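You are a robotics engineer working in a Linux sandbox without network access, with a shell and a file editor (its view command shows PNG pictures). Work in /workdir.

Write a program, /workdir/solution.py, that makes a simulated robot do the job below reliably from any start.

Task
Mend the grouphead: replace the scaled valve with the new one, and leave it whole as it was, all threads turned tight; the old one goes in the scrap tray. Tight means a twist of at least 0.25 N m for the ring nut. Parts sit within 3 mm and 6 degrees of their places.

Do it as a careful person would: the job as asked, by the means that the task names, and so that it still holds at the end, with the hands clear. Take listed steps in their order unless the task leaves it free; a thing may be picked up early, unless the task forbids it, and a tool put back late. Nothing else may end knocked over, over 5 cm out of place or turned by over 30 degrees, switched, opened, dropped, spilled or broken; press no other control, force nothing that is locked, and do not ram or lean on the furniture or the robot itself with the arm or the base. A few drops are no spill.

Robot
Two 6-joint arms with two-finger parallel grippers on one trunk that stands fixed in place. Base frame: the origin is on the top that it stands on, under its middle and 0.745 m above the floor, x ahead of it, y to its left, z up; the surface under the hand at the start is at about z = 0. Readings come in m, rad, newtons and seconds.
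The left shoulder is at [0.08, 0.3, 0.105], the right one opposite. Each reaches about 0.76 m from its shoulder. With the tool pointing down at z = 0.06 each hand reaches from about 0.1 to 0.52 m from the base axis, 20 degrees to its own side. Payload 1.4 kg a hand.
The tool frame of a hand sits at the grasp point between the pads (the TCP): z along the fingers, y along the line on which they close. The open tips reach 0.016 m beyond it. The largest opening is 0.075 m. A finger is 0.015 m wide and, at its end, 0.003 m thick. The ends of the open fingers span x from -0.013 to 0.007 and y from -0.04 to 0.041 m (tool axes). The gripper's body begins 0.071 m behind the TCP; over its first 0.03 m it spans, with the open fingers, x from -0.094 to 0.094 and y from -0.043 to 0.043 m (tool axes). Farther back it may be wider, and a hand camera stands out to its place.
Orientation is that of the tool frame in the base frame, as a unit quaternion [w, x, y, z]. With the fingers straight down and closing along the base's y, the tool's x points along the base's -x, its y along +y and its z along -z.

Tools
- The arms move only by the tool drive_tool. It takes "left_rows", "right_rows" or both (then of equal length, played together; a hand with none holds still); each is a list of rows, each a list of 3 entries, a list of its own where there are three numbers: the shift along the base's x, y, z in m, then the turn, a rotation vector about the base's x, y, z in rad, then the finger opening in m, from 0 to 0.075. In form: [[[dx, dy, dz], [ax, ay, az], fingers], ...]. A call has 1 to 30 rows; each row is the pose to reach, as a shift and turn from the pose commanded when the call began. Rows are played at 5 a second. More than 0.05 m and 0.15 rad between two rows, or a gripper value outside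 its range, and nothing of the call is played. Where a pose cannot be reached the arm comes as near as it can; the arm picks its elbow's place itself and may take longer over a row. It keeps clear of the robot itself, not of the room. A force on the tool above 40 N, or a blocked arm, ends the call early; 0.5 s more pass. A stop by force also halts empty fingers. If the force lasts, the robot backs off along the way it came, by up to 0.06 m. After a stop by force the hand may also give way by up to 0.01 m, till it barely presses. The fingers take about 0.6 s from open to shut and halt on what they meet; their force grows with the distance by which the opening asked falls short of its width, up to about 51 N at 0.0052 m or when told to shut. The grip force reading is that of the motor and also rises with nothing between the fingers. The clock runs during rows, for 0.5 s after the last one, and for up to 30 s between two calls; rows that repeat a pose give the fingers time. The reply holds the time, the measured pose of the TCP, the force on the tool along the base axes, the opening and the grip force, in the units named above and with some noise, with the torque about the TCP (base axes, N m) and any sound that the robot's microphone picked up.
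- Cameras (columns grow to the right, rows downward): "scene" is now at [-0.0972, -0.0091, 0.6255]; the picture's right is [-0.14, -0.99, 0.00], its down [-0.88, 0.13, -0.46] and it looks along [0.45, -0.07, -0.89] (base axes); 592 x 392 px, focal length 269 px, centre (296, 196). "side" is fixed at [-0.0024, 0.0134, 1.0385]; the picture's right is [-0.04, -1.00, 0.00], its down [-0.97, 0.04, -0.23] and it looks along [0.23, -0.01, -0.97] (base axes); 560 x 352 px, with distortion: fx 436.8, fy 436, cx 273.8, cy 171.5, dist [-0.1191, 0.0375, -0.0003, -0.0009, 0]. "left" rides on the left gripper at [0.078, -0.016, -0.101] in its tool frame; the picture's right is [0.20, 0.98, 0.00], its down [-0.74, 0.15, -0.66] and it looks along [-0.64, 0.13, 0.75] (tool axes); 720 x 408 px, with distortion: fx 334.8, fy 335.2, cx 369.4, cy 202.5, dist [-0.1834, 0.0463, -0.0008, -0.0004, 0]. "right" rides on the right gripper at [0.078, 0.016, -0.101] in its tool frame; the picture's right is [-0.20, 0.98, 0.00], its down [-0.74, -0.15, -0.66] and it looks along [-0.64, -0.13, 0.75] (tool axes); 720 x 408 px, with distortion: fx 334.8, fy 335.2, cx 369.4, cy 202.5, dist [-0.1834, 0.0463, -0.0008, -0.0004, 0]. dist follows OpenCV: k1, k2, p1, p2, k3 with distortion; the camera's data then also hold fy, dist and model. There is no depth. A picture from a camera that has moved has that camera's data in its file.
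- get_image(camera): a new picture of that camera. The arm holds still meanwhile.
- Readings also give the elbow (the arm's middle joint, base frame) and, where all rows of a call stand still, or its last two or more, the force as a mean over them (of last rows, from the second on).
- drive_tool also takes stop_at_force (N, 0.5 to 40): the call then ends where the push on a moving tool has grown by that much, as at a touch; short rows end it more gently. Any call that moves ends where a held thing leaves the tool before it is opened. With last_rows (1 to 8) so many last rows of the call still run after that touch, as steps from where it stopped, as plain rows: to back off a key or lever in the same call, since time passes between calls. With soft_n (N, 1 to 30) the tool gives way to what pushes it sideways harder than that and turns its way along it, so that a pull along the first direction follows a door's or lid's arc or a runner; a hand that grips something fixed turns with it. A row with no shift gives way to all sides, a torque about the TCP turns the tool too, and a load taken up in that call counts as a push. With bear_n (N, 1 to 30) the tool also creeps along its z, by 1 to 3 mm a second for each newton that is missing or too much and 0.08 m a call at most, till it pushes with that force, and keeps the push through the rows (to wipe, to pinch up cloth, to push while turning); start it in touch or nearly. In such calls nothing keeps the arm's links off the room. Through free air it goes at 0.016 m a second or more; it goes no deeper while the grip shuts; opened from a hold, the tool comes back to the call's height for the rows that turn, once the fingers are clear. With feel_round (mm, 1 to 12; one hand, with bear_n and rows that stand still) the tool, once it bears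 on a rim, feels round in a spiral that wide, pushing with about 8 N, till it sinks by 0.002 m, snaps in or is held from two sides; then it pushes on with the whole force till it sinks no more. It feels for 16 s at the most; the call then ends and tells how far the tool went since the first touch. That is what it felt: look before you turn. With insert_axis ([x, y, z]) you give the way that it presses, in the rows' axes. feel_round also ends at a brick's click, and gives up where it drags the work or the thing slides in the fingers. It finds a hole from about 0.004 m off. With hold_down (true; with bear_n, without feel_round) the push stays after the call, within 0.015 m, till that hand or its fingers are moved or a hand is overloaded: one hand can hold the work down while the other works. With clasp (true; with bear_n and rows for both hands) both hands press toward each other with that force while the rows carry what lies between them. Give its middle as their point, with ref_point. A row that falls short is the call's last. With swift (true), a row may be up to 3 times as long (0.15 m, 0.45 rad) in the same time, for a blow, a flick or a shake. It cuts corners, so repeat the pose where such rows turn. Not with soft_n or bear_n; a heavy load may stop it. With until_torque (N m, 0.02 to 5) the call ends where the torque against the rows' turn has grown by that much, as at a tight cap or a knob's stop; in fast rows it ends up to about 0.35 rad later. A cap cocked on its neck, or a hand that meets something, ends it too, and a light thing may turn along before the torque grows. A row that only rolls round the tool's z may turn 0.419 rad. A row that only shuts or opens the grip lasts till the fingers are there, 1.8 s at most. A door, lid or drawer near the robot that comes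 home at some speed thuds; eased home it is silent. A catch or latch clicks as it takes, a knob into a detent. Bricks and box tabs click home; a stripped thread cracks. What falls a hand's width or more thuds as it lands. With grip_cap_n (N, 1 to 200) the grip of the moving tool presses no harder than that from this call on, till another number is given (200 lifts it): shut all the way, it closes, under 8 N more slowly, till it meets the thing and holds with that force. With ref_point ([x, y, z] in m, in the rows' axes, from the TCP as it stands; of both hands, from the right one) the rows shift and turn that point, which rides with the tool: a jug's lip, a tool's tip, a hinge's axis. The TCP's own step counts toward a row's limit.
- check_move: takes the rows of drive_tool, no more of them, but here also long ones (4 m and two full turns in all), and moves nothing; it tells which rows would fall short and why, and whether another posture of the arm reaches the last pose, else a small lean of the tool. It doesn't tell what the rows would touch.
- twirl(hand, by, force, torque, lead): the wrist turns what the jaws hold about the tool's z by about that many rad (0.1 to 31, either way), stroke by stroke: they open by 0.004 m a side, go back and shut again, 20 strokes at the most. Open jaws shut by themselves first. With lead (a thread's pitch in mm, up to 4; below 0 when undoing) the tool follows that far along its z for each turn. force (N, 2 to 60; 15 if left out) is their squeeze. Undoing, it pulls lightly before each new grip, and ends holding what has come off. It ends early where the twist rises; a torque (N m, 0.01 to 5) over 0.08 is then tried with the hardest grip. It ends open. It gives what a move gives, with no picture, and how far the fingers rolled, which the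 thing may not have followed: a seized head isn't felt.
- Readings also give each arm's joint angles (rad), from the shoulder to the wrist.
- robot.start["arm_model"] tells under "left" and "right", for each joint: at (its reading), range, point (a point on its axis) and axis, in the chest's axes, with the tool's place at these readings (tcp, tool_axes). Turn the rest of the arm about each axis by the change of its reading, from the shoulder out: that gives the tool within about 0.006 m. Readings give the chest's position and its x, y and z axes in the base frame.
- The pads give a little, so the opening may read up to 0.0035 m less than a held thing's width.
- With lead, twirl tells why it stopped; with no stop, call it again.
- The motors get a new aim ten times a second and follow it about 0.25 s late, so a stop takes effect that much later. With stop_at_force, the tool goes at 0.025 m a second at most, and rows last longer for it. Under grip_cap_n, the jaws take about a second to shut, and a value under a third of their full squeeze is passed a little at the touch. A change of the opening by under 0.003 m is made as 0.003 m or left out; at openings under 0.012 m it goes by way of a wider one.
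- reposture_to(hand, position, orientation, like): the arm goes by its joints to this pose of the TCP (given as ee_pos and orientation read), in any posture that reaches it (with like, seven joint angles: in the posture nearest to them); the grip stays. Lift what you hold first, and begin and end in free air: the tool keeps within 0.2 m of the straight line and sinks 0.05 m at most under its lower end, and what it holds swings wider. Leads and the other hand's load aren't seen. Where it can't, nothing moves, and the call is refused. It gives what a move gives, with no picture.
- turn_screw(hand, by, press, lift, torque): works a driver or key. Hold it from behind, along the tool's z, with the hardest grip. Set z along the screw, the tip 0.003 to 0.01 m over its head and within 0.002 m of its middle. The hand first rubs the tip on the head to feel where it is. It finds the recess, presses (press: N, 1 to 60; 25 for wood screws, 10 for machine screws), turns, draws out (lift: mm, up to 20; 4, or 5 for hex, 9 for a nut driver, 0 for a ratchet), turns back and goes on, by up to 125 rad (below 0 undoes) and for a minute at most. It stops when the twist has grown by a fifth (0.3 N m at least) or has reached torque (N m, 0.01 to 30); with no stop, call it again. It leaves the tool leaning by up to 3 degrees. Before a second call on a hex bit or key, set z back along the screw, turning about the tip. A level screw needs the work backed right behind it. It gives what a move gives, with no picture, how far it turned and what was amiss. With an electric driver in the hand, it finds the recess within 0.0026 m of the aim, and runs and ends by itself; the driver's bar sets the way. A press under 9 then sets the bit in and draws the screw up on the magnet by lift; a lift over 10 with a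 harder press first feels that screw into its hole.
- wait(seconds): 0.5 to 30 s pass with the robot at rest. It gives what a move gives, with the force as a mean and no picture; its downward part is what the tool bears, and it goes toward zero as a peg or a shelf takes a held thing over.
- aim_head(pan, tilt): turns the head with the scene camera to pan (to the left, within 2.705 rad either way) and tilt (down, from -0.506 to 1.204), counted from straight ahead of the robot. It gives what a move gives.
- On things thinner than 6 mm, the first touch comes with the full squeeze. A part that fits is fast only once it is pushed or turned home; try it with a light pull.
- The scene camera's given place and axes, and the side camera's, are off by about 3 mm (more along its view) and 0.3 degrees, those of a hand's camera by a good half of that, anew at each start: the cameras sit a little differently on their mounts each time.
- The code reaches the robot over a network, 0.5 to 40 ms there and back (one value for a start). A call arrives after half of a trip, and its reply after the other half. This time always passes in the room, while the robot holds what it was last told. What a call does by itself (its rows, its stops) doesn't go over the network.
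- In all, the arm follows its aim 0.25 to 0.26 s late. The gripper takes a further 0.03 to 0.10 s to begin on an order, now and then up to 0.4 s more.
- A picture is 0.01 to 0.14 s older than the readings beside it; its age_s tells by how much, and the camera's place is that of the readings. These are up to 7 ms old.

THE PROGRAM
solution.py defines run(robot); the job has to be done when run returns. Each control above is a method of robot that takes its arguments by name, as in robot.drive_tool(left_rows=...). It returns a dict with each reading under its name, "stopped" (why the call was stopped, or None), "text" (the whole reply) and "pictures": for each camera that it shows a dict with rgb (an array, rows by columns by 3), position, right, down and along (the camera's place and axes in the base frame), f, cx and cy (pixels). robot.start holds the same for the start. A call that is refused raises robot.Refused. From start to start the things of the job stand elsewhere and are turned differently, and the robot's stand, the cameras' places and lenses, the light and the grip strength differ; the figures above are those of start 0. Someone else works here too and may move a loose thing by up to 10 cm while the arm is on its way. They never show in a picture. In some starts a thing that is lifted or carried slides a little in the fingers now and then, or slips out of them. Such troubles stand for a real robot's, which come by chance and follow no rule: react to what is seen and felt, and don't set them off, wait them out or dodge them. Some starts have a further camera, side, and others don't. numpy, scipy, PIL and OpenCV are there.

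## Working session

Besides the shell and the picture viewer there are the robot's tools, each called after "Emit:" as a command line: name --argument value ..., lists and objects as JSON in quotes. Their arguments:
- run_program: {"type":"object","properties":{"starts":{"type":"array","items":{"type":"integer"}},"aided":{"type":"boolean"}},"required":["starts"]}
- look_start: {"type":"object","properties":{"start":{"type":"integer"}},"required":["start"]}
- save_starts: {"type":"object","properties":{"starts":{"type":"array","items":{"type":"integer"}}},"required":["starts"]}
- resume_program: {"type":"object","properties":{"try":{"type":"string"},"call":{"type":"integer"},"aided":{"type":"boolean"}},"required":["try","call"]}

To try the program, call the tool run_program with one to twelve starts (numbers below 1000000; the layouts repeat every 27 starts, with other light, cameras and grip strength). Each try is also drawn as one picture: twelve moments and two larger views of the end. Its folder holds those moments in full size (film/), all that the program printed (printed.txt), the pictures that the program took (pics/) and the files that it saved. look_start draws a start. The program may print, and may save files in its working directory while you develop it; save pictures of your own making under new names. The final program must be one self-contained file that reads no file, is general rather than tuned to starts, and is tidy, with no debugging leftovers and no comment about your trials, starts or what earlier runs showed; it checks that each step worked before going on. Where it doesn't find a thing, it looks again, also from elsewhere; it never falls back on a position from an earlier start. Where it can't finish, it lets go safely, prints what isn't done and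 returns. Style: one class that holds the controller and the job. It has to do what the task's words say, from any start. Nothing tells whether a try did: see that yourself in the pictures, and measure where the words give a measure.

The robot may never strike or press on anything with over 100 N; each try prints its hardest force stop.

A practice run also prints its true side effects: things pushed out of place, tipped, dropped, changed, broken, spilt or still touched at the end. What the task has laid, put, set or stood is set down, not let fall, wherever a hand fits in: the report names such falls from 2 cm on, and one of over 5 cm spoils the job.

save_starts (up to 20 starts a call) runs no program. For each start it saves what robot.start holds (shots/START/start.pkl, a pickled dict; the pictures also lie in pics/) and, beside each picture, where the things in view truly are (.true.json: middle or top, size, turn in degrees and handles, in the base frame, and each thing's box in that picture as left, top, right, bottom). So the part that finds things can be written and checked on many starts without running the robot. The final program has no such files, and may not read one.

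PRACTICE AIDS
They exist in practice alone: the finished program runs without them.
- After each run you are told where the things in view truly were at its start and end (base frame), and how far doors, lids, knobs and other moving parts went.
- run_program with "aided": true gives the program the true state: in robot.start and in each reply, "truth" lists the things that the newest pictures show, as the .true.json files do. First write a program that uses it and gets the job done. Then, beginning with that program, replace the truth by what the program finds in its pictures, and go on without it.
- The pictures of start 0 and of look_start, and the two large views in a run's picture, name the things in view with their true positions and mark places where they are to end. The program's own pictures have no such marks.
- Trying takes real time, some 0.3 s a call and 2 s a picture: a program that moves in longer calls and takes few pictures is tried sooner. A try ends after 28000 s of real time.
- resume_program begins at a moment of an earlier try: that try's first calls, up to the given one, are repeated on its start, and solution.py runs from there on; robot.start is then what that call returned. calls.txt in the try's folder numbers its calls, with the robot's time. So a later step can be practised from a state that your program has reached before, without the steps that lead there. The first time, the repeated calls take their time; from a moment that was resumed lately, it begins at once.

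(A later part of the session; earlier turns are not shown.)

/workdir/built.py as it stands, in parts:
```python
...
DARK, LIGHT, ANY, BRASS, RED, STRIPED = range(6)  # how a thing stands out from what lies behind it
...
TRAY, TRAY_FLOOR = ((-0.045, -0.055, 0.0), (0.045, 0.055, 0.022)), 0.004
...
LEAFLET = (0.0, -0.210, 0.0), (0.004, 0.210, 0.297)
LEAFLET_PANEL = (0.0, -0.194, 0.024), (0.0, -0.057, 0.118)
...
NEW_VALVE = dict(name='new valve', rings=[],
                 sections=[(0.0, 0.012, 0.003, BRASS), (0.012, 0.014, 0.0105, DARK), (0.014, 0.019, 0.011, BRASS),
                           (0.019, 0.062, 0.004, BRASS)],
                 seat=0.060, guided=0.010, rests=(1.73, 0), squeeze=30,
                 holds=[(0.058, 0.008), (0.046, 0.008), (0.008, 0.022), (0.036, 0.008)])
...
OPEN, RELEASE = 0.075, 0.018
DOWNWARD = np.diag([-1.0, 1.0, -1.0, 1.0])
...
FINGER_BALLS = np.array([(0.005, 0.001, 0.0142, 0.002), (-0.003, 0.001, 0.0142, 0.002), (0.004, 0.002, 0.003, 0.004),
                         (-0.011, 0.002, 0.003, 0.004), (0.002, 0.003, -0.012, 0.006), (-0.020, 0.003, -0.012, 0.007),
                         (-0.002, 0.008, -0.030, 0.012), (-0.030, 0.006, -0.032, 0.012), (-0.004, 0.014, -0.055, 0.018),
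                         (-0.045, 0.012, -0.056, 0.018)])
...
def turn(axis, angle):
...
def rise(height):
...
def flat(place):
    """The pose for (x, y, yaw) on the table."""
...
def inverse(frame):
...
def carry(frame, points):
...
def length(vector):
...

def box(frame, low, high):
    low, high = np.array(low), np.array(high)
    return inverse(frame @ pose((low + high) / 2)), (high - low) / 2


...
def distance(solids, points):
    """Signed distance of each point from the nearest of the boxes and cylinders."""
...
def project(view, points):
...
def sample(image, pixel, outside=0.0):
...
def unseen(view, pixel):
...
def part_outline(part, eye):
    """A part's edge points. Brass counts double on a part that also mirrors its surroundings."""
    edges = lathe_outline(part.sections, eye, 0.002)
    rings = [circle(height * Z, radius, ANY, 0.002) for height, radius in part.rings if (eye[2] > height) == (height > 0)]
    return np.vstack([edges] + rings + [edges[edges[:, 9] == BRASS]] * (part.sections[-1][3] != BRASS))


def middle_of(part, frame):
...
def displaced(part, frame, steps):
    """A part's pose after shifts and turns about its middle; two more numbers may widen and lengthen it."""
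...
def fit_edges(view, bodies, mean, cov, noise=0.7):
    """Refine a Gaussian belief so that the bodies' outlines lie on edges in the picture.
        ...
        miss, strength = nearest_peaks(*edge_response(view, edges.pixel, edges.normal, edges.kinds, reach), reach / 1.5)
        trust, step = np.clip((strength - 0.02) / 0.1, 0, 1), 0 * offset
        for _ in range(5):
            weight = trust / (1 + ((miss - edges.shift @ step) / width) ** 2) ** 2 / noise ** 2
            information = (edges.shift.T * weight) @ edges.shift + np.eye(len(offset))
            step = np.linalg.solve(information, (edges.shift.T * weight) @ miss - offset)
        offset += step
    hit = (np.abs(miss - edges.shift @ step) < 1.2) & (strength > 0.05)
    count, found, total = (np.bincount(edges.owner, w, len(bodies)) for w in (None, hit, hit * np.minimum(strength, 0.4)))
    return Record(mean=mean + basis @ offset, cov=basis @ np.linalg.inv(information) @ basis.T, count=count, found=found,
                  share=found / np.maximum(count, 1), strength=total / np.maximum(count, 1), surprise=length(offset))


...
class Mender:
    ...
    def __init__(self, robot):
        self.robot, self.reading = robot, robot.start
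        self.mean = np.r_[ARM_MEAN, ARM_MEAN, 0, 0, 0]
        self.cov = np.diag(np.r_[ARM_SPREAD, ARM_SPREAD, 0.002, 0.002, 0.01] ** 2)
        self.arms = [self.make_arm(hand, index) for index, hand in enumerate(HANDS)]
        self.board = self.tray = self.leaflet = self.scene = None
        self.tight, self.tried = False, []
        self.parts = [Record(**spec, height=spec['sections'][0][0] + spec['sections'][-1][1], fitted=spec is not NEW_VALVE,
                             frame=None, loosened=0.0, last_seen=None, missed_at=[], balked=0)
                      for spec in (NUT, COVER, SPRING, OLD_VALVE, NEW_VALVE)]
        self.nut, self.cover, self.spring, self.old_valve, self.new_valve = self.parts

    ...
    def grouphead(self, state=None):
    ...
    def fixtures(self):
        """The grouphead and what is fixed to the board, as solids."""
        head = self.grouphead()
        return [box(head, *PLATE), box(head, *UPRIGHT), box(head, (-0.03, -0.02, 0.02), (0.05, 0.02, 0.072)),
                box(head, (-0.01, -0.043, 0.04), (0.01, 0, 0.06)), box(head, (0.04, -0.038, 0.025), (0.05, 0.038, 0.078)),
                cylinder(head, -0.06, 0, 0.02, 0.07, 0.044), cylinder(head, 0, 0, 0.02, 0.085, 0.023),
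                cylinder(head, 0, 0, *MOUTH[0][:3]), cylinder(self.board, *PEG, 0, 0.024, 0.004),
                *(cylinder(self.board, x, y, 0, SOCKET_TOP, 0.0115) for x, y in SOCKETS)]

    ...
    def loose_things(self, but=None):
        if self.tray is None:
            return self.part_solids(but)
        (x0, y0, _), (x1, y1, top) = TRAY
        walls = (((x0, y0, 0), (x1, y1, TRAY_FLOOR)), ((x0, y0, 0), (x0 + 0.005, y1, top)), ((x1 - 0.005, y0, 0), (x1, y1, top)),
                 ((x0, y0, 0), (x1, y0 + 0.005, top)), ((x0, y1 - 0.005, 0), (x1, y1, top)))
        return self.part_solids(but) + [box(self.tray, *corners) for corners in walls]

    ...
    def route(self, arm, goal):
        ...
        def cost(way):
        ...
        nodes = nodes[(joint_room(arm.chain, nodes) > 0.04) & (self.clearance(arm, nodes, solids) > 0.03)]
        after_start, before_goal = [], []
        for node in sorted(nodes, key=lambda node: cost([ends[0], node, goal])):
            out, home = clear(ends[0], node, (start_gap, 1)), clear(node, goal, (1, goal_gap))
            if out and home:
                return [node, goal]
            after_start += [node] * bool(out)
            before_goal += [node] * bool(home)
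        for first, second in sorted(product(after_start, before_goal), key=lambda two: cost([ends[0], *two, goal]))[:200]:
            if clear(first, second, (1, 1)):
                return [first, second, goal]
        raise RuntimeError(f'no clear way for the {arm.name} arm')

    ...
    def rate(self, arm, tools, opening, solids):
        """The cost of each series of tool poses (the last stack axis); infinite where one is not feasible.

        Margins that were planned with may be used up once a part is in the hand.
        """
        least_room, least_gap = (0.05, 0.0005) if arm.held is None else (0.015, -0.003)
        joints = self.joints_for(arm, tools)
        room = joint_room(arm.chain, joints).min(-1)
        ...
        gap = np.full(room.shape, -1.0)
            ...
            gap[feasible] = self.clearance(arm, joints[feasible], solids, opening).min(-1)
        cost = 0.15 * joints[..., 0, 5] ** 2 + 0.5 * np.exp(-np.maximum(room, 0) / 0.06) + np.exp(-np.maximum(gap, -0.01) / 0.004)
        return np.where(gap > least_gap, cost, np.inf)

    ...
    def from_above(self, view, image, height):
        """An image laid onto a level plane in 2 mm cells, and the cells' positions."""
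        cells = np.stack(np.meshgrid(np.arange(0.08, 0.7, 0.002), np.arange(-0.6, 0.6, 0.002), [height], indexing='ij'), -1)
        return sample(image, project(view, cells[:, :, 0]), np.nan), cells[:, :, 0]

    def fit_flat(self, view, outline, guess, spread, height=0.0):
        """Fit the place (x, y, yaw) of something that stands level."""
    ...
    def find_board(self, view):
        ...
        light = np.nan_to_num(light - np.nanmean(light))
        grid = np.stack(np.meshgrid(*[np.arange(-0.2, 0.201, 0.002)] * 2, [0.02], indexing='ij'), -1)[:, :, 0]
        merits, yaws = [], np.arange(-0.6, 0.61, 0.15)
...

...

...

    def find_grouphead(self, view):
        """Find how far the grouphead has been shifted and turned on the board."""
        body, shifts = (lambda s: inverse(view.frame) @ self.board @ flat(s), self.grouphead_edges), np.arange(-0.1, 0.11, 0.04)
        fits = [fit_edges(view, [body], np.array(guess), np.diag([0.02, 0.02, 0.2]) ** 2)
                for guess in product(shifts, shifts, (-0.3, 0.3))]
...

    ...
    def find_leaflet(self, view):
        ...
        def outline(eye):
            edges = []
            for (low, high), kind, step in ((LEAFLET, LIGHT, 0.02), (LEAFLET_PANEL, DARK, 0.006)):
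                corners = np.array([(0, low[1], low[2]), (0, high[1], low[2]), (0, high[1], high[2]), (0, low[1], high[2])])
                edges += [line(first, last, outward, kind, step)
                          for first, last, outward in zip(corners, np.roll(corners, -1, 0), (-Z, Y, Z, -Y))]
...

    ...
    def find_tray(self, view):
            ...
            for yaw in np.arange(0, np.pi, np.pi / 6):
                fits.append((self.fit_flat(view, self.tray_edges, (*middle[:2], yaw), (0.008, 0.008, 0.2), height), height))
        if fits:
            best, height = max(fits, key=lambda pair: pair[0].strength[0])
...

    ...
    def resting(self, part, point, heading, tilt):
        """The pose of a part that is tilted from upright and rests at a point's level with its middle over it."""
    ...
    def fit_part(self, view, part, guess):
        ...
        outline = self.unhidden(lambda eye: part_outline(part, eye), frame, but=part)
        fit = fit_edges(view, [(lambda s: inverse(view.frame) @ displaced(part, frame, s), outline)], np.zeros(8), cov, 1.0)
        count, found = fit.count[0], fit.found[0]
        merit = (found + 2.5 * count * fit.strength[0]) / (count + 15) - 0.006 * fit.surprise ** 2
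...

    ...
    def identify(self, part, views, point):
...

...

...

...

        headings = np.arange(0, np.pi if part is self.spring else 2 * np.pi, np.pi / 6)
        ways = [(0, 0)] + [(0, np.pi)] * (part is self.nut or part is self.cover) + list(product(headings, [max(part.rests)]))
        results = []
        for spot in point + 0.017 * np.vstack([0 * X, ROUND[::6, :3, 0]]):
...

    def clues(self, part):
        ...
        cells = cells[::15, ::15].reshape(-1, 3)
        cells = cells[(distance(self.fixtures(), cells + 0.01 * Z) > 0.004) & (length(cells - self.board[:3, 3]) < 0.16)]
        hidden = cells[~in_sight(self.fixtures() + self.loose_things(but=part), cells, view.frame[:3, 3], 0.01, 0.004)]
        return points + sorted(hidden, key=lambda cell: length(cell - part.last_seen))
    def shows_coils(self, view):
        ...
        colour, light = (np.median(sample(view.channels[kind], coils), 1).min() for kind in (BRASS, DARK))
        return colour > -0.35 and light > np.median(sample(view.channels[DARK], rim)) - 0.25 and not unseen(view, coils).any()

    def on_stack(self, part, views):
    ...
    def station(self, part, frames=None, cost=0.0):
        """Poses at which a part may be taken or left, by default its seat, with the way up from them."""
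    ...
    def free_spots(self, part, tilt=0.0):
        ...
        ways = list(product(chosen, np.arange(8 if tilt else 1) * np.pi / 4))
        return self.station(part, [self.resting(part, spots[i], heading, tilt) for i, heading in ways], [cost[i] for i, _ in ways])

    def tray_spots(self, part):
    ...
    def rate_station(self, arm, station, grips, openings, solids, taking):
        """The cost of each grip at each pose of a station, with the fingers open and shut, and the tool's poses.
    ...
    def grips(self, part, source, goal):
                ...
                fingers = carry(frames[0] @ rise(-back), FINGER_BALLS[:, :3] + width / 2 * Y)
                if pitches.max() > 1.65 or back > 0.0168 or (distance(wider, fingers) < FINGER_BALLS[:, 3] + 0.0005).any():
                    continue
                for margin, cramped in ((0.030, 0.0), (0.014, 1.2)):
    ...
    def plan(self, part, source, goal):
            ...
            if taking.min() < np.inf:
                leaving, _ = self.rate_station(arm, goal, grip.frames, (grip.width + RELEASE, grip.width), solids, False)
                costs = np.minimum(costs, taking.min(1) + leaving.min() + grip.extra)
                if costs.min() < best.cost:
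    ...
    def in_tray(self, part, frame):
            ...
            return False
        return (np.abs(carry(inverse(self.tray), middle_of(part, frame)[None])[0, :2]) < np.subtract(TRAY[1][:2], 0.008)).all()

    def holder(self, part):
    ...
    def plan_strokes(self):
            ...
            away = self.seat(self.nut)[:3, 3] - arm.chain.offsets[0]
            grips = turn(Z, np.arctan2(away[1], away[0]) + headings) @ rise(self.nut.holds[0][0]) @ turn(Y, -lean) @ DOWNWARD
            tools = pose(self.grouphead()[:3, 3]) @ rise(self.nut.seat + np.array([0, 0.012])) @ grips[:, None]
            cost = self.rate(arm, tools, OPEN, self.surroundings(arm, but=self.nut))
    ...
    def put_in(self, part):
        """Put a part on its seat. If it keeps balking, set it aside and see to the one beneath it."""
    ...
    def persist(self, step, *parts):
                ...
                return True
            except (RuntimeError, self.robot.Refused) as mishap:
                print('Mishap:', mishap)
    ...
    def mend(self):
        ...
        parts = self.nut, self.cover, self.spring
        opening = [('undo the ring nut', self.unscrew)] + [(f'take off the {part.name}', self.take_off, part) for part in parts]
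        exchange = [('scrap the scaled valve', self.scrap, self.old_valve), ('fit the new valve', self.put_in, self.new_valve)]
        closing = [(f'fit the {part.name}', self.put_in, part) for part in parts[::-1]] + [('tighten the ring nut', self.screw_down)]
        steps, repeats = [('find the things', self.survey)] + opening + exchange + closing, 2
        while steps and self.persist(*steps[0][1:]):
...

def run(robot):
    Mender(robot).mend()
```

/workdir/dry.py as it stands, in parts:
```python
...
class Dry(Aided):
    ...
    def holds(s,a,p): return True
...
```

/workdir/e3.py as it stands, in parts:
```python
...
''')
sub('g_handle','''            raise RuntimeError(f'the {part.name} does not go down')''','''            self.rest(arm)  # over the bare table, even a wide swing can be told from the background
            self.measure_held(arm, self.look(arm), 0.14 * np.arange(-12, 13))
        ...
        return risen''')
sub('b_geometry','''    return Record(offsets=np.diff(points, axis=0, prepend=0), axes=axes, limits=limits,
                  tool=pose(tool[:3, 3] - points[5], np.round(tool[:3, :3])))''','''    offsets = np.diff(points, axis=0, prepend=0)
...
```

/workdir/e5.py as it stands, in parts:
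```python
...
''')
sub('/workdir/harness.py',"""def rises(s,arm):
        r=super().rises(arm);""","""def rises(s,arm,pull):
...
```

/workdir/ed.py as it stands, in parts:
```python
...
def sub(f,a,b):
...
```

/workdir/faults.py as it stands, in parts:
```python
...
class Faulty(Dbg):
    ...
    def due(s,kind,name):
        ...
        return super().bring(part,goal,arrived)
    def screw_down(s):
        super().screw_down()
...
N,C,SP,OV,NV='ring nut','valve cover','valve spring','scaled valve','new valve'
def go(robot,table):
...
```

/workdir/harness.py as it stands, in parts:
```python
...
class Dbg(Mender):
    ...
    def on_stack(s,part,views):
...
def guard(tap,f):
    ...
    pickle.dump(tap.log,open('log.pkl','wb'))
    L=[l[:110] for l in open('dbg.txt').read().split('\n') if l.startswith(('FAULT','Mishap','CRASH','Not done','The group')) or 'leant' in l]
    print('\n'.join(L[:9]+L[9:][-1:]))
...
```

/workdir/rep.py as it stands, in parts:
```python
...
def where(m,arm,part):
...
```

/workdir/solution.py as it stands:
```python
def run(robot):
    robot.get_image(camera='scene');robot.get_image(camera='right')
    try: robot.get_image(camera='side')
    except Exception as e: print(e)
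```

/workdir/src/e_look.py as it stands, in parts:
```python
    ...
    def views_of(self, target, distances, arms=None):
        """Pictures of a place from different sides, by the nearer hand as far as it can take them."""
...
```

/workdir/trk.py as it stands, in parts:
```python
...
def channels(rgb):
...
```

```bash
cd /workdir; cat > e1.py <<'E'
from ed import *
sub('c_vision',"for height, radius in part.rings if (eye[2] > height) == (height > 0)]","for height, radius in part.rings\n             if (eye[2] > height) == (height > 0)]")
sub('c_vision',"""    count, found, total = (np.bincount(edges.owner, w, len(bodies)) for w in (None, hit, hit * np.minimum(strength, 0.4)))
    return Record(mean=mean + basis @ offset, cov=basis @ np.linalg.inv(information) @ basis.T, count=count, found=found,
                  share=found / np.maximum(count, 1), strength=total / np.maximum(count, 1), surprise=length(offset))""",
"""    count, found, total = (np.bincount(edges.owner, weights, len(bodies))
                           for weights in (None, hit, hit * np.minimum(strength, 0.4)))
    return Record(mean=mean + basis @ offset, cov=basis @ np.linalg.inv(information) @ basis.T,
                  count=count, found=found, share=found / np.maximum(count, 1), strength=total / np.maximum(count, 1),
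                  surprise=length(offset))""")
sub('d_core',"""        self.parts = [Record(**spec, height=spec['sections'][0][0] + spec['sections'][-1][1], fitted=spec is not NEW_VALVE,
                             frame=None, loosened=0.0, last_seen=None, missed_at=[], balked=0)""",
"""        self.parts = [Record(**spec, height=spec['sections'][0][0] + spec['sections'][-1][1], frame=None,
                             fitted=spec is not NEW_VALVE, loosened=0.0, last_seen=None, missed_at=[], balked=0)""")
sub('d_core',"""                box(head, (-0.01, -0.043, 0.04), (0.01, 0, 0.06)), box(head, (0.04, -0.038, 0.025), (0.05, 0.038, 0.078)),""",
"""                box(head, (-0.01, -0.043, 0.04), (0.01, 0, 0.06)),
                box(head, (0.04, -0.038, 0.025), (0.05, 0.038, 0.078)),""")
sub('d_core',"""        walls = (((x0, y0, 0), (x1, y1, TRAY_FLOOR)), ((x0, y0, 0), (x0 + 0.005, y1, top)), ((x1 - 0.005, y0, 0), (x1, y1, top)),
""","""        walls = (((x0, y0, 0), (x1, y1, TRAY_FLOOR)),
                 ((x0, y0, 0), (x0 + 0.005, y1, top)), ((x1 - 0.005, y0, 0), (x1, y1, top)),
""")
sub('d_core',"""        for first, second in sorted(product(after_start, before_goal), key=lambda two: cost([ends[0], *two, goal]))[:200]:
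""","""        pairs = sorted(product(after_start, before_goal), key=lambda pair: cost([ends[0], *pair, goal]))
        for first, second in pairs[:200]:
""")
sub('d_core',""" + np.exp(-np.maximum(gap, -0.01) / 0.004)
        return np.where(gap > least_gap, cost, np.inf)""","""
        return np.where(gap > least_gap, cost + np.exp(-np.maximum(gap, -0.01) / 0.004), np.inf)""")
sub('e_look',"""        cells = np.stack(np.meshgrid(np.arange(0.08, 0.7, 0.002), np.arange(-0.6, 0.6, 0.002), [height], indexing='ij'), -1)
        return sample(image, project(view, cells[:, :, 0]), np.nan), cells[:, :, 0]""",
"""        cells = level_grid(np.arange(0.08, 0.7, 0.002), np.arange(-0.6, 0.6, 0.002), height)
        return sample(image, project(view, cells), np.nan), cells""")
sub('e_look',"np.stack(np.meshgrid(*[np.arange(-0.2, 0.201, 0.002)] * 2, [0.02], indexing='ij'), -1)[:, :, 0]","level_grid(*[np.arange(-0.2, 0.201, 0.002)] * 2, 0.02)")
sub('b_geometry',"def box(frame, low, high):","""def level_grid(xs, ys, height):
    return np.stack(np.meshgrid(xs, ys, [height], indexing='ij'), -1)[:, :, 0]


def box(frame, low, high):""")
sub('e_look',"""        body, shifts = (lambda s: inverse(view.frame) @ self.board @ flat(s), self.grouphead_edges), np.arange(-0.1, 0.11, 0.04)
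""","""        body = lambda s: inverse(view.frame) @ self.board @ flat(s), self.grouphead_edges
        shifts = np.arange(-0.1, 0.11, 0.04)
""")
sub('e_look',"""            for (low, high), kind, step in ((LEAFLET, LIGHT, 0.02), (LEAFLET_PANEL, DARK, 0.006)):
                corners = np.array([(0, low[1], low[2]), (0, high[1], low[2]), (0, high[1], high[2]), (0, low[1], high[2])])
""","""            for ((_, y0, z0), (_, y1, z1)), kind, step in ((LEAFLET, LIGHT, 0.02), (LEAFLET_PANEL, DARK, 0.006)):
                corners = np.array([(0, y0, z0), (0, y1, z0), (0, y1, z1), (0, y0, z1)])
""")
sub('e_look',"""                fits.append((self.fit_flat(view, self.tray_edges, (*middle[:2], yaw), (0.008, 0.008, 0.2), height), height))
""","""                fit = self.fit_flat(view, self.tray_edges, (*middle[:2], yaw), (0.008, 0.008, 0.2), height)
                fits.append((fit, height))
""")
sub('f_find',"""        fit = fit_edges(view, [(lambda s: inverse(view.frame) @ displaced(part, frame, s), outline)], np.zeros(8), cov, 1.0)
""","""        body = lambda s: inverse(view.frame) @ displaced(part, frame, s), outline
        fit = fit_edges(view, [body], np.zeros(8), cov, 1.0)
""")
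sub('f_find',"""        ways = [(0, 0)] + [(0, np.pi)] * (part is self.nut or part is self.cover) + list(product(headings, [max(part.rests)]))
""","""        on_end = [(0, 0), (0, np.pi)] if part is self.nut or part is self.cover else [(0, 0)]
        ways = on_end + [(heading, max(part.rests)) for heading in headings]
""")
sub('f_find',"""        cells = cells[(distance(self.fixtures(), cells + 0.01 * Z) > 0.004) & (length(cells - self.board[:3, 3]) < 0.16)]
""","""        cells = cells[length(cells - self.board[:3, 3]) < 0.16]
        cells = cells[distance(self.fixtures(), cells + 0.01 * Z) > 0.004]
""")
sub('f_find',"""        return colour > -0.35 and light > np.median(sample(view.channels[DARK], rim)) - 0.25 and not unseen(view, coils).any()
""","""        light -= np.median(sample(view.channels[DARK], rim))
        return colour > -0.35 and light > -0.25 and not unseen(view, coils).any()
""")
sub('g_handle',"""        return self.station(part, [self.resting(part, spots[i], heading, tilt) for i, heading in ways], [cost[i] for i, _ in ways])
""","""        frames = [self.resting(part, spots[i], heading, tilt) for i, heading in ways]
        return self.station(part, frames, [cost[i] for i, _ in ways])
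""")
sub('g_handle',"""                if pitches.max() > 1.65 or back > 0.0168 or (distance(wider, fingers) < FINGER_BALLS[:, 3] + 0.0005).any():
""","""                fouled = (distance(wider, fingers) < FINGER_BALLS[:, 3] + 0.0005).any()
                if pitches.max() > 1.65 or back > 0.0168 or fouled:
""")
sub('g_handle',"""                leaving, _ = self.rate_station(arm, goal, grip.frames, (grip.width + RELEASE, grip.width), solids, False)
""","""                openings = grip.width + RELEASE, grip.width
                leaving, _ = self.rate_station(arm, goal, grip.frames, openings, solids, False)
""")
sub('g_handle',"""        return (np.abs(carry(inverse(self.tray), middle_of(part, frame)[None])[0, :2]) < np.subtract(TRAY[1][:2], 0.008)).all()
""","""        place = carry(inverse(self.tray), middle_of(part, frame)[None])[0]
        return (np.abs(place[:2]) + 0.008 < TRAY[1][:2]).all()
""")
sub('h_job',"""            grips = turn(Z, np.arctan2(away[1], away[0]) + headings) @ rise(self.nut.holds[0][0]) @ turn(Y, -lean) @ DOWNWARD
""","""            grip = rise(self.nut.holds[0][0]) @ turn(Y, -lean) @ DOWNWARD
            grips = turn(Z, np.arctan2(away[1], away[0]) + headings) @ grip
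""")
sub('h_job',"""        opening = [('undo the ring nut', self.unscrew)] + [(f'take off the {part.name}', self.take_off, part) for part in parts]
        exchange = [('scrap the scaled valve', self.scrap, self.old_valve), ('fit the new valve', self.put_in, self.new_valve)]
        closing = [(f'fit the {part.name}', self.put_in, part) for part in parts[::-1]] + [('tighten the ring nut', self.screw_down)]
""","""        opening = [('undo the ring nut', self.unscrew),
                   *((f'take off the {part.name}', self.take_off, part) for part in parts)]
        exchange = [('scrap the scaled valve', self.scrap, self.old_valve),
                    ('fit the new valve', self.put_in, self.new_valve)]
        closing = [*((f'fit the {part.name}', self.put_in, part) for part in parts[::-1]),
                   ('tighten the ring nut', self.screw_down)]
""")
sub('h_job',"except (RuntimeError, self.robot.Refused)","except (RuntimeError, ValueError, self.robot.Refused)")
sub('h_job',"\n\ndef run(robot):","\n\n\ndef run(robot):")
E
python e1.py
cat > build.py <<'E'
import glob,re
parts=[open(f).read().strip('\n') for f in sorted(glob.glob('/workdir/src/*.py'))]
out=parts[0]
for p in parts[1:]: out+=('\n\n' if p.startswith(' ') else '\n\n\n')+p
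open('/workdir/built.py','w').write(out+'\n')
E
python build.py; awk 'length>120{print FILENAME":"FNR": "$0}' src/*.py; python - <<'E'
import ast,re
s=open('/workdir/built.py').read();t=ast.parse(s)
names=[n.name for n in ast.walk(t) if isinstance(n,ast.FunctionDef)]+[x.id for n in t.body if isinstance(n,ast.Assign) for x in ast.walk(n.targets[0]) if isinstance(x,ast.Name)]
print([n for n in names if len(re.findall(r'\b'+n+r'\b',s))<2], len(s.split('\n')))
print([i for i,l in enumerate(s.split('\n')) if l.rstrip()!=l], s.count('\n\n\n\n'))
E
cp built.py solution.py
```

```text
['__init__'] 1717
[] 0
```

Emit:
run_program --starts '[140,141,142,143,144,145,146,147,148,149,150,151]'

```text
start 140: the program ran to its end; ended at 712 s after 419 calls; force stops 0; side effects: none; picture: runs/028_start140/film.png
truly, at the start (base frame, m): new valve middle [0.438, -0.079, 0.009], turned 60.0 degrees; valve cover middle [0.3, 0.075, 0.108], turned -90.0 degrees; ring nut middle [0.3, 0.075, 0.096], turned -90.0 degrees; scrap tray top [0.23, -0.09, 0.016], turned 90.0 degrees; grouphead leaflet middle [0.553, 0.143, 0.133], turned -87.0 degrees; spare grouphead middle [0.278, 0.075, 0.055], turned -90.0 degrees; white parts board middle [0.285, 0.075, 0.014], turned -90.0 degrees; scrap tray middle [0.23, -0.09, 0.023], turned -90.0 degrees
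truly, at the end (base frame, m): new valve middle [0.3, 0.076, 0.091], turned -102.0 degrees; valve cover middle [0.3, 0.075, 0.108], turned -94.0 degrees; ring nut middle [0.3, 0.075, 0.096], turned 71.0 degrees; scaled valve middle [0.229, -0.09, 0.025], turned 37.0 degrees; scrap tray top [0.23, -0.09, 0.016], turned 90.0 degrees; scrap tray middle [0.23, -0.09, 0.023], turned -90.0 degrees; spare grouphead middle [0.277, 0.075, 0.055], turned -90.0 degrees; white parts board middle [0.285, 0.075, 0.014], turned -90.0 degrees; grouphead leaflet middle [0.553, 0.143, 0.133], turned -87.0 degrees
The grouphead is mended.

start 141: the program ran to its end; ended at 656 s after 375 calls; force stops 0; side effects: none; picture: runs/028_start141/film.png
truly, at the start (base frame, m): new valve middle [0.325, -0.041, 0.043], turned 50.0 degrees; valve cover middle [0.3, 0.075, 0.108], turned -90.0 degrees; ring nut middle [0.3, 0.075, 0.096], turned -90.0 degrees; scrap tray top [0.23, -0.09, 0.016], turned 90.0 degrees; grouphead leaflet middle [0.539, 0.236, 0.133], turned -93.0 degrees; spare grouphead middle [0.278, 0.075, 0.055], turned -90.0 degrees; white parts board middle [0.285, 0.075, 0.014], turned -90.0 degrees; scrap tray middle [0.23, -0.09, 0.023], turned -90.0 degrees
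truly, at the end (base frame, m): new valve middle [0.301, 0.075, 0.091], turned 57.0 degrees; valve cover middle [0.3, 0.075, 0.108], turned -87.0 degrees; ring nut middle [0.3, 0.075, 0.096], turned 78.0 degrees; scaled valve middle [0.23, -0.09, 0.025], turned -137.0 degrees; scrap tray top [0.23, -0.09, 0.016], turned 90.0 degrees; scrap tray middle [0.23, -0.09, 0.023], turned -90.0 degrees; grouphead leaflet middle [0.539, 0.236, 0.133], turned -93.0 degrees; spare grouphead middle [0.277, 0.075, 0.055], turned -90.0 degrees; white parts board middle [0.285, 0.075, 0.014], turned -90.0 degrees
The grouphead is mended.

start 142: the program ran to its end; ended at 629 s after 366 calls; force stops 0; side effects: none; picture: runs/028_start142/film.png
truly, at the start (base frame, m): new valve middle [0.384, -0.05, 0.043], turned -158.0 degrees; valve cover middle [0.35, 0.125, 0.108], turned -90.0 degrees; ring nut middle [0.35, 0.125, 0.096], turned -90.0 degrees; scrap tray top [0.28, -0.04, 0.016], turned 90.0 degrees; spare grouphead middle [0.328, 0.125, 0.055], turned -90.0 degrees; white parts board middle [0.335, 0.125, 0.014], turned -90.0 degrees; grouphead leaflet middle [0.602, 0.215, 0.133], turned -85.0 degrees; scrap tray middle [0.28, -0.04, 0.023], turned -90.0 degrees
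truly, at the end (base frame, m): new valve middle [0.35, 0.125, 0.091], turned -136.0 degrees; valve cover middle [0.35, 0.125, 0.108], turned -89.0 degrees; ring nut middle [0.35, 0.125, 0.096], turned 36.0 degrees; scaled valve middle [0.282, -0.033, 0.025], turned 35.0 degrees; scrap tray top [0.28, -0.04, 0.016], turned 90.0 degrees; scrap tray middle [0.28, -0.04, 0.023], turned -90.0 degrees; spare grouphead middle [0.328, 0.125, 0.055], turned -90.0 degrees; white parts board middle [0.335, 0.125, 0.014], turned -90.0 degrees; grouphead leaflet middle [0.602, 0.215, 0.133], turned -85.0 degrees
The grouphead is mended.

start 143: the program ran to its end; ended at 632 s after 370 calls; force stops 0; side effects: none; picture: runs/028_start143/film.png
truly, at the start (base frame, m): new valve middle [0.415, 0.015, 0.043], turned 78.0 degrees; valve cover middle [0.35, 0.125, 0.108], turned -90.0 degrees; ring nut middle [0.35, 0.125, 0.096], turned -90.0 degrees; scrap tray top [0.309, -0.017, 0.016], turned -164.0 degrees; spare grouphead middle [0.328, 0.125, 0.055], turned -90.0 degrees; white parts board middle [0.335, 0.125, 0.014], turned -90.0 degrees; grouphead leaflet middle [0.611, 0.258, 0.133], turned -88.0 degrees; scrap tray middle [0.309, -0.017, 0.023], turned 16.0 degrees
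truly, at the end (base frame, m): new valve middle [0.35, 0.125, 0.091], turned 76.0 degrees; valve cover middle [0.35, 0.125, 0.108], turned -92.0 degrees; ring nut middle [0.35, 0.125, 0.096], turned 99.0 degrees; scaled valve middle [0.314, -0.024, 0.025], turned -95.0 degrees; scrap tray top [0.309, -0.017, 0.016], turned -164.0 degrees; spare grouphead middle [0.327, 0.125, 0.055], turned -90.0 degrees; scrap tray middle [0.309, -0.017, 0.023], turned 16.0 degrees; white parts board middle [0.335, 0.125, 0.014], turned -90.0 degrees; grouphead leaflet middle [0.611, 0.258, 0.133], turned -88.0 degrees
Mishap: the ring nut slipped out of the fingers
The grouphead is mended.

start 144: the program ran to its end; ended at 646 s after 376 calls; force stops 0; side effects: none; picture: runs/028_start144/film.png
truly, at the start (base frame, m): new valve middle [0.389, 0.012, 0.043], turned -136.0 degrees; valve cover middle [0.3, 0.125, 0.108], turned -90.0 degrees; ring nut middle [0.3, 0.125, 0.096], turned -90.0 degrees; scrap tray top [0.269, -0.037, 0.016], turned -142.0 degrees; spare grouphead middle [0.278, 0.125, 0.055], turned -90.0 degrees; grouphead leaflet middle [0.541, 0.12, 0.133], turned -90.0 degrees; white parts board middle [0.285, 0.125, 0.014], turned -90.0 degrees; scrap tray middle [0.269, -0.037, 0.023], turned 38.0 degrees
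truly, at the end (base frame, m): new valve middle [0.3, 0.124, 0.091], turned -127.0 degrees; valve cover middle [0.299, 0.125, 0.108], turned -79.0 degrees; ring nut middle [0.3, 0.125, 0.096], turned 71.0 degrees; scaled valve middle [0.267, -0.038, 0.025], turned -79.0 degrees; scrap tray top [0.269, -0.037, 0.016], turned -142.0 degrees; scrap tray middle [0.269, -0.037, 0.023], turned 38.0 degrees; spare grouphead middle [0.277, 0.125, 0.055], turned -90.0 degrees; white parts board middle [0.285, 0.125, 0.014], turned -90.0 degrees; grouphead leaflet middle [0.541, 0.12, 0.133], turned -90.0 degrees
The grouphead is mended.

start 145: the program ran to its end; ended at 741 s after 449 calls; force stops 0; side effects: none; picture: runs/028_start145/film.png
truly, at the start (base frame, m): new valve middle [0.358, -0.1, 0.043], turned -109.0 degrees; valve cover middle [0.35, 0.025, 0.108], turned -90.0 degrees; ring nut middle [0.35, 0.025, 0.096], turned -90.0 degrees; scrap tray top [0.28, -0.14, 0.016], turned 90.0 degrees; scrap tray middle [0.28, -0.14, 0.023], turned -90.0 degrees; spare grouphead middle [0.328, 0.025, 0.055], turned -90.0 degrees; grouphead leaflet middle [0.602, 0.086, 0.133], turned -93.0 degrees; white parts board middle [0.335, 0.025, 0.014], turned -90.0 degrees
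truly, at the end (base frame, m): new valve middle [0.35, 0.025, 0.091], turned -96.0 degrees; valve cover middle [0.349, 0.025, 0.108], turned -88.0 degrees; ring nut middle [0.35, 0.025, 0.096], turned 140.0 degrees; scaled valve middle [0.287, -0.139, 0.025], turned -71.0 degrees; scrap tray top [0.28, -0.14, 0.016], turned 90.0 degrees; scrap tray middle [0.28, -0.14, 0.023], turned -90.0 degrees; spare grouphead middle [0.328, 0.025, 0.055], turned -90.0 degrees; white parts board middle [0.335, 0.025, 0.014], turned -90.0 degrees
Mishap: the valve cover does not go down
The grouphead is mended.

start 146: the program ran to its end; ended at 668 s after 385 calls; force stops 0; side effects: none; picture: runs/028_start146/film.png
truly, at the start (base frame, m): new valve middle [0.381, -0.152, 0.043], turned -60.0 degrees; valve cover middle [0.3, 0.075, 0.108], turned -90.0 degrees; ring nut middle [0.3, 0.075, 0.096], turned -90.0 degrees; scrap tray top [0.25, -0.091, 0.016], turned 69.0 degrees; grouphead leaflet middle [0.544, 0.243, 0.133], turned -93.0 degrees; spare grouphead middle [0.278, 0.075, 0.055], turned -90.0 degrees; white parts board middle [0.285, 0.075, 0.014], turned -90.0 degrees; scrap tray middle [0.25, -0.091, 0.023], turned -111.0 degrees
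truly, at the end (base frame, m): new valve middle [0.3, 0.075, 0.091], turned -27.0 degrees; valve cover middle [0.3, 0.075, 0.108], turned -88.0 degrees; ring nut middle [0.3, 0.075, 0.096], turned 81.0 degrees; scaled valve middle [0.247, -0.092, 0.025], turned 69.0 degrees; scrap tray top [0.25, -0.091, 0.016], turned 69.0 degrees; scrap tray middle [0.25, -0.091, 0.023], turned -111.0 degrees; grouphead leaflet middle [0.544, 0.243, 0.133], turned -93.0 degrees; spare grouphead middle [0.277, 0.075, 0.055], turned -90.0 degrees; white parts board middle [0.285, 0.075, 0.014], turned -90.0 degrees
Mishap: the valve cover does not go down
The grouphead is mended.

start 147: the program ran to its end; ended at 625 s after 361 calls; force stops 0; side effects: none; picture: runs/028_start147/film.png
truly, at the start (base frame, m): new valve middle [0.44, -0.095, 0.043], turned 90.0 degrees; valve cover middle [0.35, 0.125, 0.108], turned -90.0 degrees; ring nut middle [0.35, 0.125, 0.096], turned -90.0 degrees; scrap tray top [0.28, -0.04, 0.016], turned 90.0 degrees; spare grouphead middle [0.328, 0.125, 0.055], turned -90.0 degrees; white parts board middle [0.335, 0.125, 0.014], turned -90.0 degrees; grouphead leaflet middle [0.59, 0.159, 0.133], turned -86.0 degrees; scrap tray middle [0.28, -0.04, 0.023], turned -90.0 degrees
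truly, at the end (base frame, m): new valve middle [0.35, 0.125, 0.091], turned 109.0 degrees; valve cover middle [0.35, 0.125, 0.108], turned -92.0 degrees; ring nut middle [0.35, 0.125, 0.096], turned 87.0 degrees; scaled valve middle [0.273, -0.043, 0.025], turned 10.0 degrees; scrap tray top [0.28, -0.04, 0.016], turned 90.0 degrees; scrap tray middle [0.28, -0.04, 0.023], turned -90.0 degrees; spare grouphead middle [0.327, 0.125, 0.055], turned -90.0 degrees; white parts board middle [0.335, 0.125, 0.014], turned -90.0 degrees; grouphead leaflet middle [0.59, 0.159, 0.133], turned -86.0 degrees
The grouphead is mended.

start 148: the program ran to its end; ended at 650 s after 378 calls; force stops 0; side effects: none; picture: runs/028_start148/film.png
truly, at the start (base frame, m): new valve middle [0.448, 0.049, 0.043], turned -37.0 degrees; valve cover middle [0.35, 0.125, 0.108], turned -90.0 degrees; ring nut middle [0.35, 0.125, 0.096], turned -90.0 degrees; scrap tray top [0.28, -0.04, 0.016], turned 90.0 degrees; spare grouphead middle [0.328, 0.125, 0.055], turned -90.0 degrees; white parts board middle [0.335, 0.125, 0.014], turned -90.0 degrees; grouphead leaflet middle [0.594, 0.137, 0.133], turned -92.0 degrees; scrap tray middle [0.28, -0.04, 0.023], turned -90.0 degrees
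truly, at the end (base frame, m): new valve middle [0.35, 0.125, 0.091], turned -34.0 degrees; valve cover middle [0.35, 0.125, 0.108], turned -100.0 degrees; ring nut middle [0.35, 0.125, 0.096], turned 78.0 degrees; scaled valve middle [0.273, -0.048, 0.025], turned 12.0 degrees; scrap tray top [0.28, -0.04, 0.016], turned 90.0 degrees; scrap tray middle [0.28, -0.04, 0.023], turned -90.0 degrees; spare grouphead middle [0.327, 0.125, 0.055], turned -90.0 degrees; white parts board middle [0.335, 0.125, 0.014], turned -90.0 degrees
The grouphead is mended.

start 149: the program ran to its end; ended at 734 s after 425 calls; force stops 0; side effects: none; picture: runs/028_start149/film.png
truly, at the start (base frame, m): new valve middle [0.324, -0.069, 0.043], turned 178.0 degrees; valve cover middle [0.3, 0.075, 0.108], turned -90.0 degrees; ring nut middle [0.3, 0.075, 0.096], turned -90.0 degrees; scrap tray top [0.23, -0.09, 0.016], turned 90.0 degrees; grouphead leaflet middle [0.563, 0.121, 0.133], turned -90.0 degrees; spare grouphead middle [0.278, 0.075, 0.055], turned -90.0 degrees; white parts board middle [0.285, 0.075, 0.014], turned -90.0 degrees; scrap tray middle [0.23, -0.09, 0.023], turned -90.0 degrees
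truly, at the end (base frame, m): new valve middle [0.3, 0.075, 0.091], turned -168.0 degrees; valve cover middle [0.3, 0.075, 0.108], turned -106.0 degrees; ring nut middle [0.3, 0.075, 0.096], turned 86.0 degrees; scaled valve middle [0.232, -0.092, 0.025], turned 35.0 degrees; scrap tray top [0.23, -0.09, 0.016], turned 90.0 degrees; scrap tray middle [0.23, -0.09, 0.023], turned -90.0 degrees; spare grouphead middle [0.277, 0.075, 0.055], turned -90.0 degrees; white parts board middle [0.285, 0.075, 0.014], turned -90.0 degrees
Mishap: the valve cover does not go down
Mishap: the valve cover does not go down
The grouphead is mended.

start 150: the program ran to its end; ended at 619 s after 368 calls; force stops 0; side effects: none; picture: runs/028_start150/film.png
truly, at the start (base frame, m): new valve middle [0.415, -0.076, 0.043], turned 32.0 degrees; valve cover middle [0.35, 0.125, 0.108], turned -90.0 degrees; ring nut middle [0.35, 0.125, 0.096], turned -90.0 degrees; scrap tray top [0.28, -0.04, 0.016], turned 90.0 degrees; spare grouphead middle [0.328, 0.125, 0.055], turned -90.0 degrees; grouphead leaflet middle [0.602, 0.279, 0.133], turned -92.0 degrees; white parts board middle [0.335, 0.125, 0.014], turned -90.0 degrees; scrap tray middle [0.28, -0.04, 0.023], turned -90.0 degrees
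truly, at the end (base frame, m): new valve middle [0.35, 0.125, 0.091], turned 51.0 degrees; valve cover middle [0.35, 0.125, 0.108], turned -93.0 degrees; ring nut middle [0.35, 0.125, 0.096], turned 79.0 degrees; scaled valve middle [0.28, -0.042, 0.025], turned -60.0 degrees; scrap tray top [0.28, -0.04, 0.016], turned 90.0 degrees; scrap tray middle [0.28, -0.04, 0.023], turned -90.0 degrees; spare grouphead middle [0.327, 0.125, 0.055], turned -90.0 degrees; white parts board middle [0.335, 0.125, 0.014], turned -90.0 degrees; grouphead leaflet middle [0.602, 0.279, 0.133], turned -92.0 degrees
The grouphead is mended.

start 151: the program ran to its end; ended at 591 s after 347 calls; force stops 0; side effects: none; picture: runs/028_start151/film.png
truly, at the start (base frame, m): new valve middle [0.357, -0.092, 0.043], turned 6.0 degrees; valve cover middle [0.35, 0.125, 0.108], turned -90.0 degrees; ring nut middle [0.35, 0.125, 0.096], turned -90.0 degrees; scrap tray top [0.28, -0.04, 0.016], turned 90.0 degrees; spare grouphead middle [0.328, 0.125, 0.055], turned -90.0 degrees; white parts board middle [0.335, 0.125, 0.014], turned -90.0 degrees; grouphead leaflet middle [0.593, 0.118, 0.133], turned -93.0 degrees; scrap tray middle [0.28, -0.04, 0.023], turned -90.0 degrees
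truly, at the end (base frame, m): new valve middle [0.349, 0.125, 0.091], turned 21.0 degrees; valve cover middle [0.349, 0.125, 0.108], turned -95.0 degrees; ring nut middle [0.35, 0.125, 0.096], turned 55.0 degrees; scaled valve middle [0.286, -0.036, 0.025], turned 36.0 degrees; scrap tray top [0.28, -0.04, 0.016], turned 90.0 degrees; scrap tray middle [0.28, -0.04, 0.023], turned -90.0 degrees; spare grouphead middle [0.327, 0.125, 0.055], turned -90.0 degrees; white parts board middle [0.335, 0.125, 0.014], turned -90.0 degrees
The grouphead is mended.
```

View /workdir/runs/028_start149/film.png

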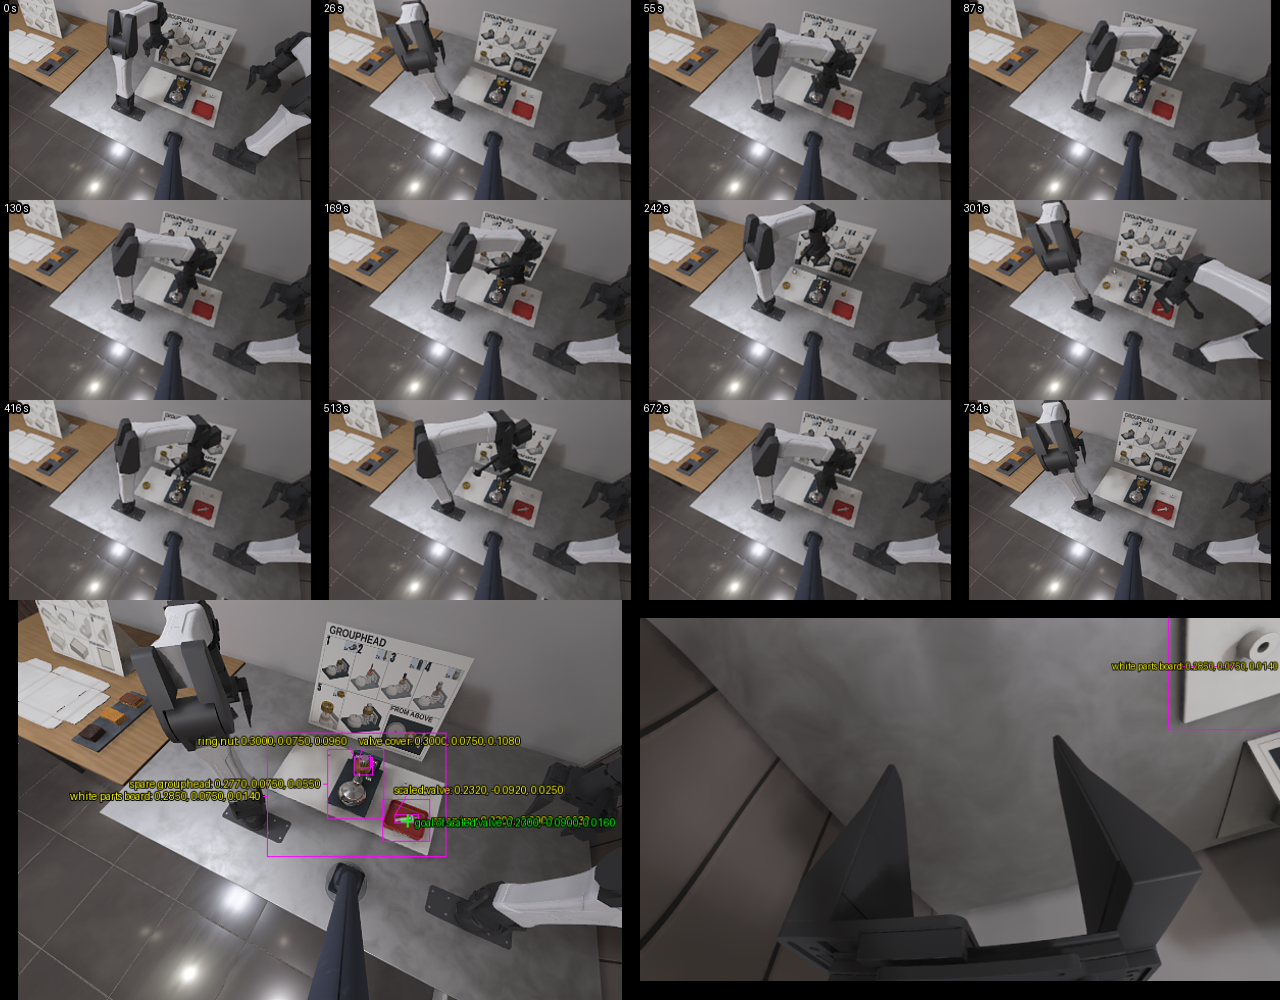

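```bash
cd /workdir; cp built.py old/built_028.py; cp -r src old/src_028; grep -h "^ tighten" runs/02[56]_start*/dbg.txt | cut -c1-150; grep -h "  stroke" runs/026_start109/dbg.txt | cut -c1-130
```

```text
 tighten True loos 0.3 [0.02, 0.02, 0.05, 0.28, 0.4, 0.54, 0.5, 0.63, 0.66, 0.14, 0.03]
 tighten True loos 0.3 [0.03, 0.01, 0.0, -0.01, -0.04, 0.25, 0.39, 0.47, 0.56, 0.53, 0.67, 0.7, 0.05, 0.01]
 tighten True loos 0.3 [0.06, 0.04, 0.0, -0.01, 0.26, 0.39, 0.45, 0.45, 0.61, 0.66, 0.0, -0.02]
 tighten True loos 0.3 [0.02, 0.08, 0.01, -0.04, 0.18, 0.25, 0.22, 0.4, 0.44, 0.56, 0.58, 0.02, 0.03]
 tighten True loos 0.3 [0.04, 0.04, -0.05, -0.03, 0.18, 0.39, 0.45, 0.47, 0.59, 0.63, -0.02, 0.01]
 tighten True loos 0.3 [0.04, 0.0, -0.02, -0.05, 0.25, 0.4, 0.37, 0.39, 0.34, 0.36, 0.47, 0.53, 0.65, 0.7, 0.02, -0.05]
 tighten True loos 0.4 [0.03, 0.02, 0.03, 0.26, 0.36, 0.48, 0.51, 0.58, 0.63, 0.02, 0.0]
 tighten True loos 0.3 [0.02, -0.01, -0.01, -0.05, 0.18, 0.33, 0.39, 0.45, 0.52, 0.61, 0.64, 0.02, 0.02]
 tighten True loos 0.3 [0.05, 0.03, 0.04, 0.04, 0.29, 0.43, 0.44, 0.51, 0.62, 0.65, 0.06, 0.02]
 tighten True loos 0.3 [0.01, -0.03, -0.09, 0.05, 0.0, 0.0, 0.24, 0.55, 0.53, 0.6, 0.65, 0.05, 0.07]
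 tighten True loos 0.3 [0.03, 0.01, -0.03, -0.03, 0.23, 0.37, 0.47, 0.5, 0.32, 0.23, 0.37, 0.49, 0.67, 0.66, -0.02, -0.06]
 tighten True loos 0.3 [0.04, -0.04, 0.03, -0.05, 0.01, -0.01, 0.27, 0.38, 0.51, 0.58, 0.61, 0.04, 0.0]
 tighten True loos 0.3 [0.04, 0.01, 0.05, 0.01, 0.25, 0.42, 0.45, 0.51, 0.55, 0.37, 0.35, 0.42, 0.56, 0.68, 0.05, -0.01]
 tighten True loos 0.3 [0.05, 0.02, 0.0, -0.02, 0.15, 0.34, 0.44, 0.23, 0.3, 0.41, 0.44, 0.55, 0.6, 0.66, 0.05, 0.02]
 tighten True loos 0.3 [0.02, 0.06, 0.05, 0.0, 0.22, 0.25, 0.41, 0.53, 0.58, 0.63, 0.01, 0.05]
 tighten True loos 0.3 [-0.04, -0.07, 0.0, 0.03, 0.25, 0.43, 0.55, 0.62, 0.69, 0.06, -0.02]
 tighten True loos 0.3 [0.03, 0.02, 0.06, -0.02, 0.04, 0.33, 0.39, 0.47, 0.55, 0.6, 0.66, 0.03, 0.04]
 tighten True loos 0.3 [0.01, 0.1, 0.25, 0.43, 0.46, 0.49, 0.55, 0.62, 0.55, 0.39, 0.36, 0.49, 0.65, 0.68, 0.03, -0.01]
 tighten True loos 0.3 [0.05, 0.03, 0.04, 0.03, 0.01, 0.26, 0.42, 0.52, 0.59, 0.45, 0.36, 0.62, 0.65, 0.0, 0.05]
 tighten True loos 0.3 [0.06, 0.03, 0.03, -0.06, 0.2, 0.41, 0.41, 0.55, 0.55, 0.62, 0.7, 0.04, -0.03]
 tighten True loos 0.4 [0.05, -0.01, -0.03, -0.01, 0.03, -0.01, -0.01, 0.23, 0.47, 0.56, 0.6, 0.02, -0.01]
 tighten True loos 0.4 [0.05, -0.07, 0.01, -0.01, 0.15, 0.34, 0.46, 0.54, 0.6, 0.67, 0.0, 0.01]
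 tighten True loos 0.3 [0.04, 0.05, 0.05, 0.05, 0.28, 0.46, 0.46, 0.53, 0.6, 0.76, 0.09, 0.02]
  stroke 30 3.70 whole True loos 1.18 dz 0.6 F [6.3, -1.4, 1.7] T [0.22, 0.38, -0.05]
  stroke 39 3.70 whole True loos 2.35 dz 0.3 F [3.5, -0.4, 0.7] T [0.07, -0.07, -0.06]
  stroke 47 3.70 whole True loos 3.52 dz 0.8 F [3.9, -2.2, 1.7] T [0.21, 0.25, -0.08]
  stroke 56 3.70 whole True loos 4.69 dz 0.5 F [1.5, 0.5, -0.4] T [-0.09, -0.27, -0.1]
  stroke 65 3.70 whole True loos 5.87 dz 1.0 F [4.3, -2.2, 3.1] T [0.23, 0.36, -0.01]
  stroke 73 3.70 whole True loos 6.40 dz -0.2 F [3.5, -2.3, 0.9] T [-0.02, 0.04, -0.06]
  stroke 332 -3.70 whole True loos 5.23 dz -1.5 F [1.9, -2.2, 2.3] T [0.03, 0.18, 0.05]
  stroke 341 -3.70 whole True loos 4.05 dz -1.6 F [1.2, -0.5, 1.4] T [-0.25, -0.28, -0.01]
  stroke 349 -3.70 whole True loos 2.88 dz -2.0 F [2.7, -1.2, 1.7] T [-0.08, 0.08, 0.08]
  stroke 358 -3.70 whole True loos 1.71 dz -2.2 F [1.3, -1.4, 2.0] T [-0.15, -0.14, 0.1]
  stroke 368 -3.70 whole True loos 0.54 dz -2.2 F [3.8, -1.4, 3.2] T [0.24, 0.44, 0.06]
  stroke 375 -3.70 whole False loos 0.33 dz -0.2 F [0.1, -0.8, 0.0] T [-0.04, -0.06, -0.05]
```

```bash
cd /workdir; python - <<'E'
from ed import *
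sub('/workdir/faults.py',"    def screw_down(s):","""    def put_in(s,part):
        if s.due('neg',part.name):
            views=list(s.views_of(s.grouphead()[:3,3]+0.125*Z,(0.19,0.17)));print('NEG');s.on_stack(part,views)
        super().put_in(part)
    def screw_down(s):""")
sub('/workdir/harness.py',"if l.startswith(('FAULT','Mishap'","if l.startswith(('Mishap'")
E
cat > solution.py <<'E'
import sys;sys.path.insert(0,'/workdir')
from faults import *
A=[('lift','put_in',p) for p in (NV,SP,C,N)]
NEG=[('neg','put_in',p) for p in (NV,SP,C,N)]
B=[('lift','take_off',p) for p in (SP,C,N)]+[('lift','scrap',OV)]
T={152:A+NEG,153:A+NEG,154:A+NEG,156:A+NEG,159:A+NEG,160:A,161:A,164:A,
155:B+[('carry','put_in',C)],157:B+[('carry','put_in',N),('high','put_in',C)],158:B+[('carry','put_in',C),('high','put_in',SP)],162:B+[('high','put_in',C),('carry','put_in',NV)]}
def run(robot): go(robot,T)
E
```

```text
(no output)
```

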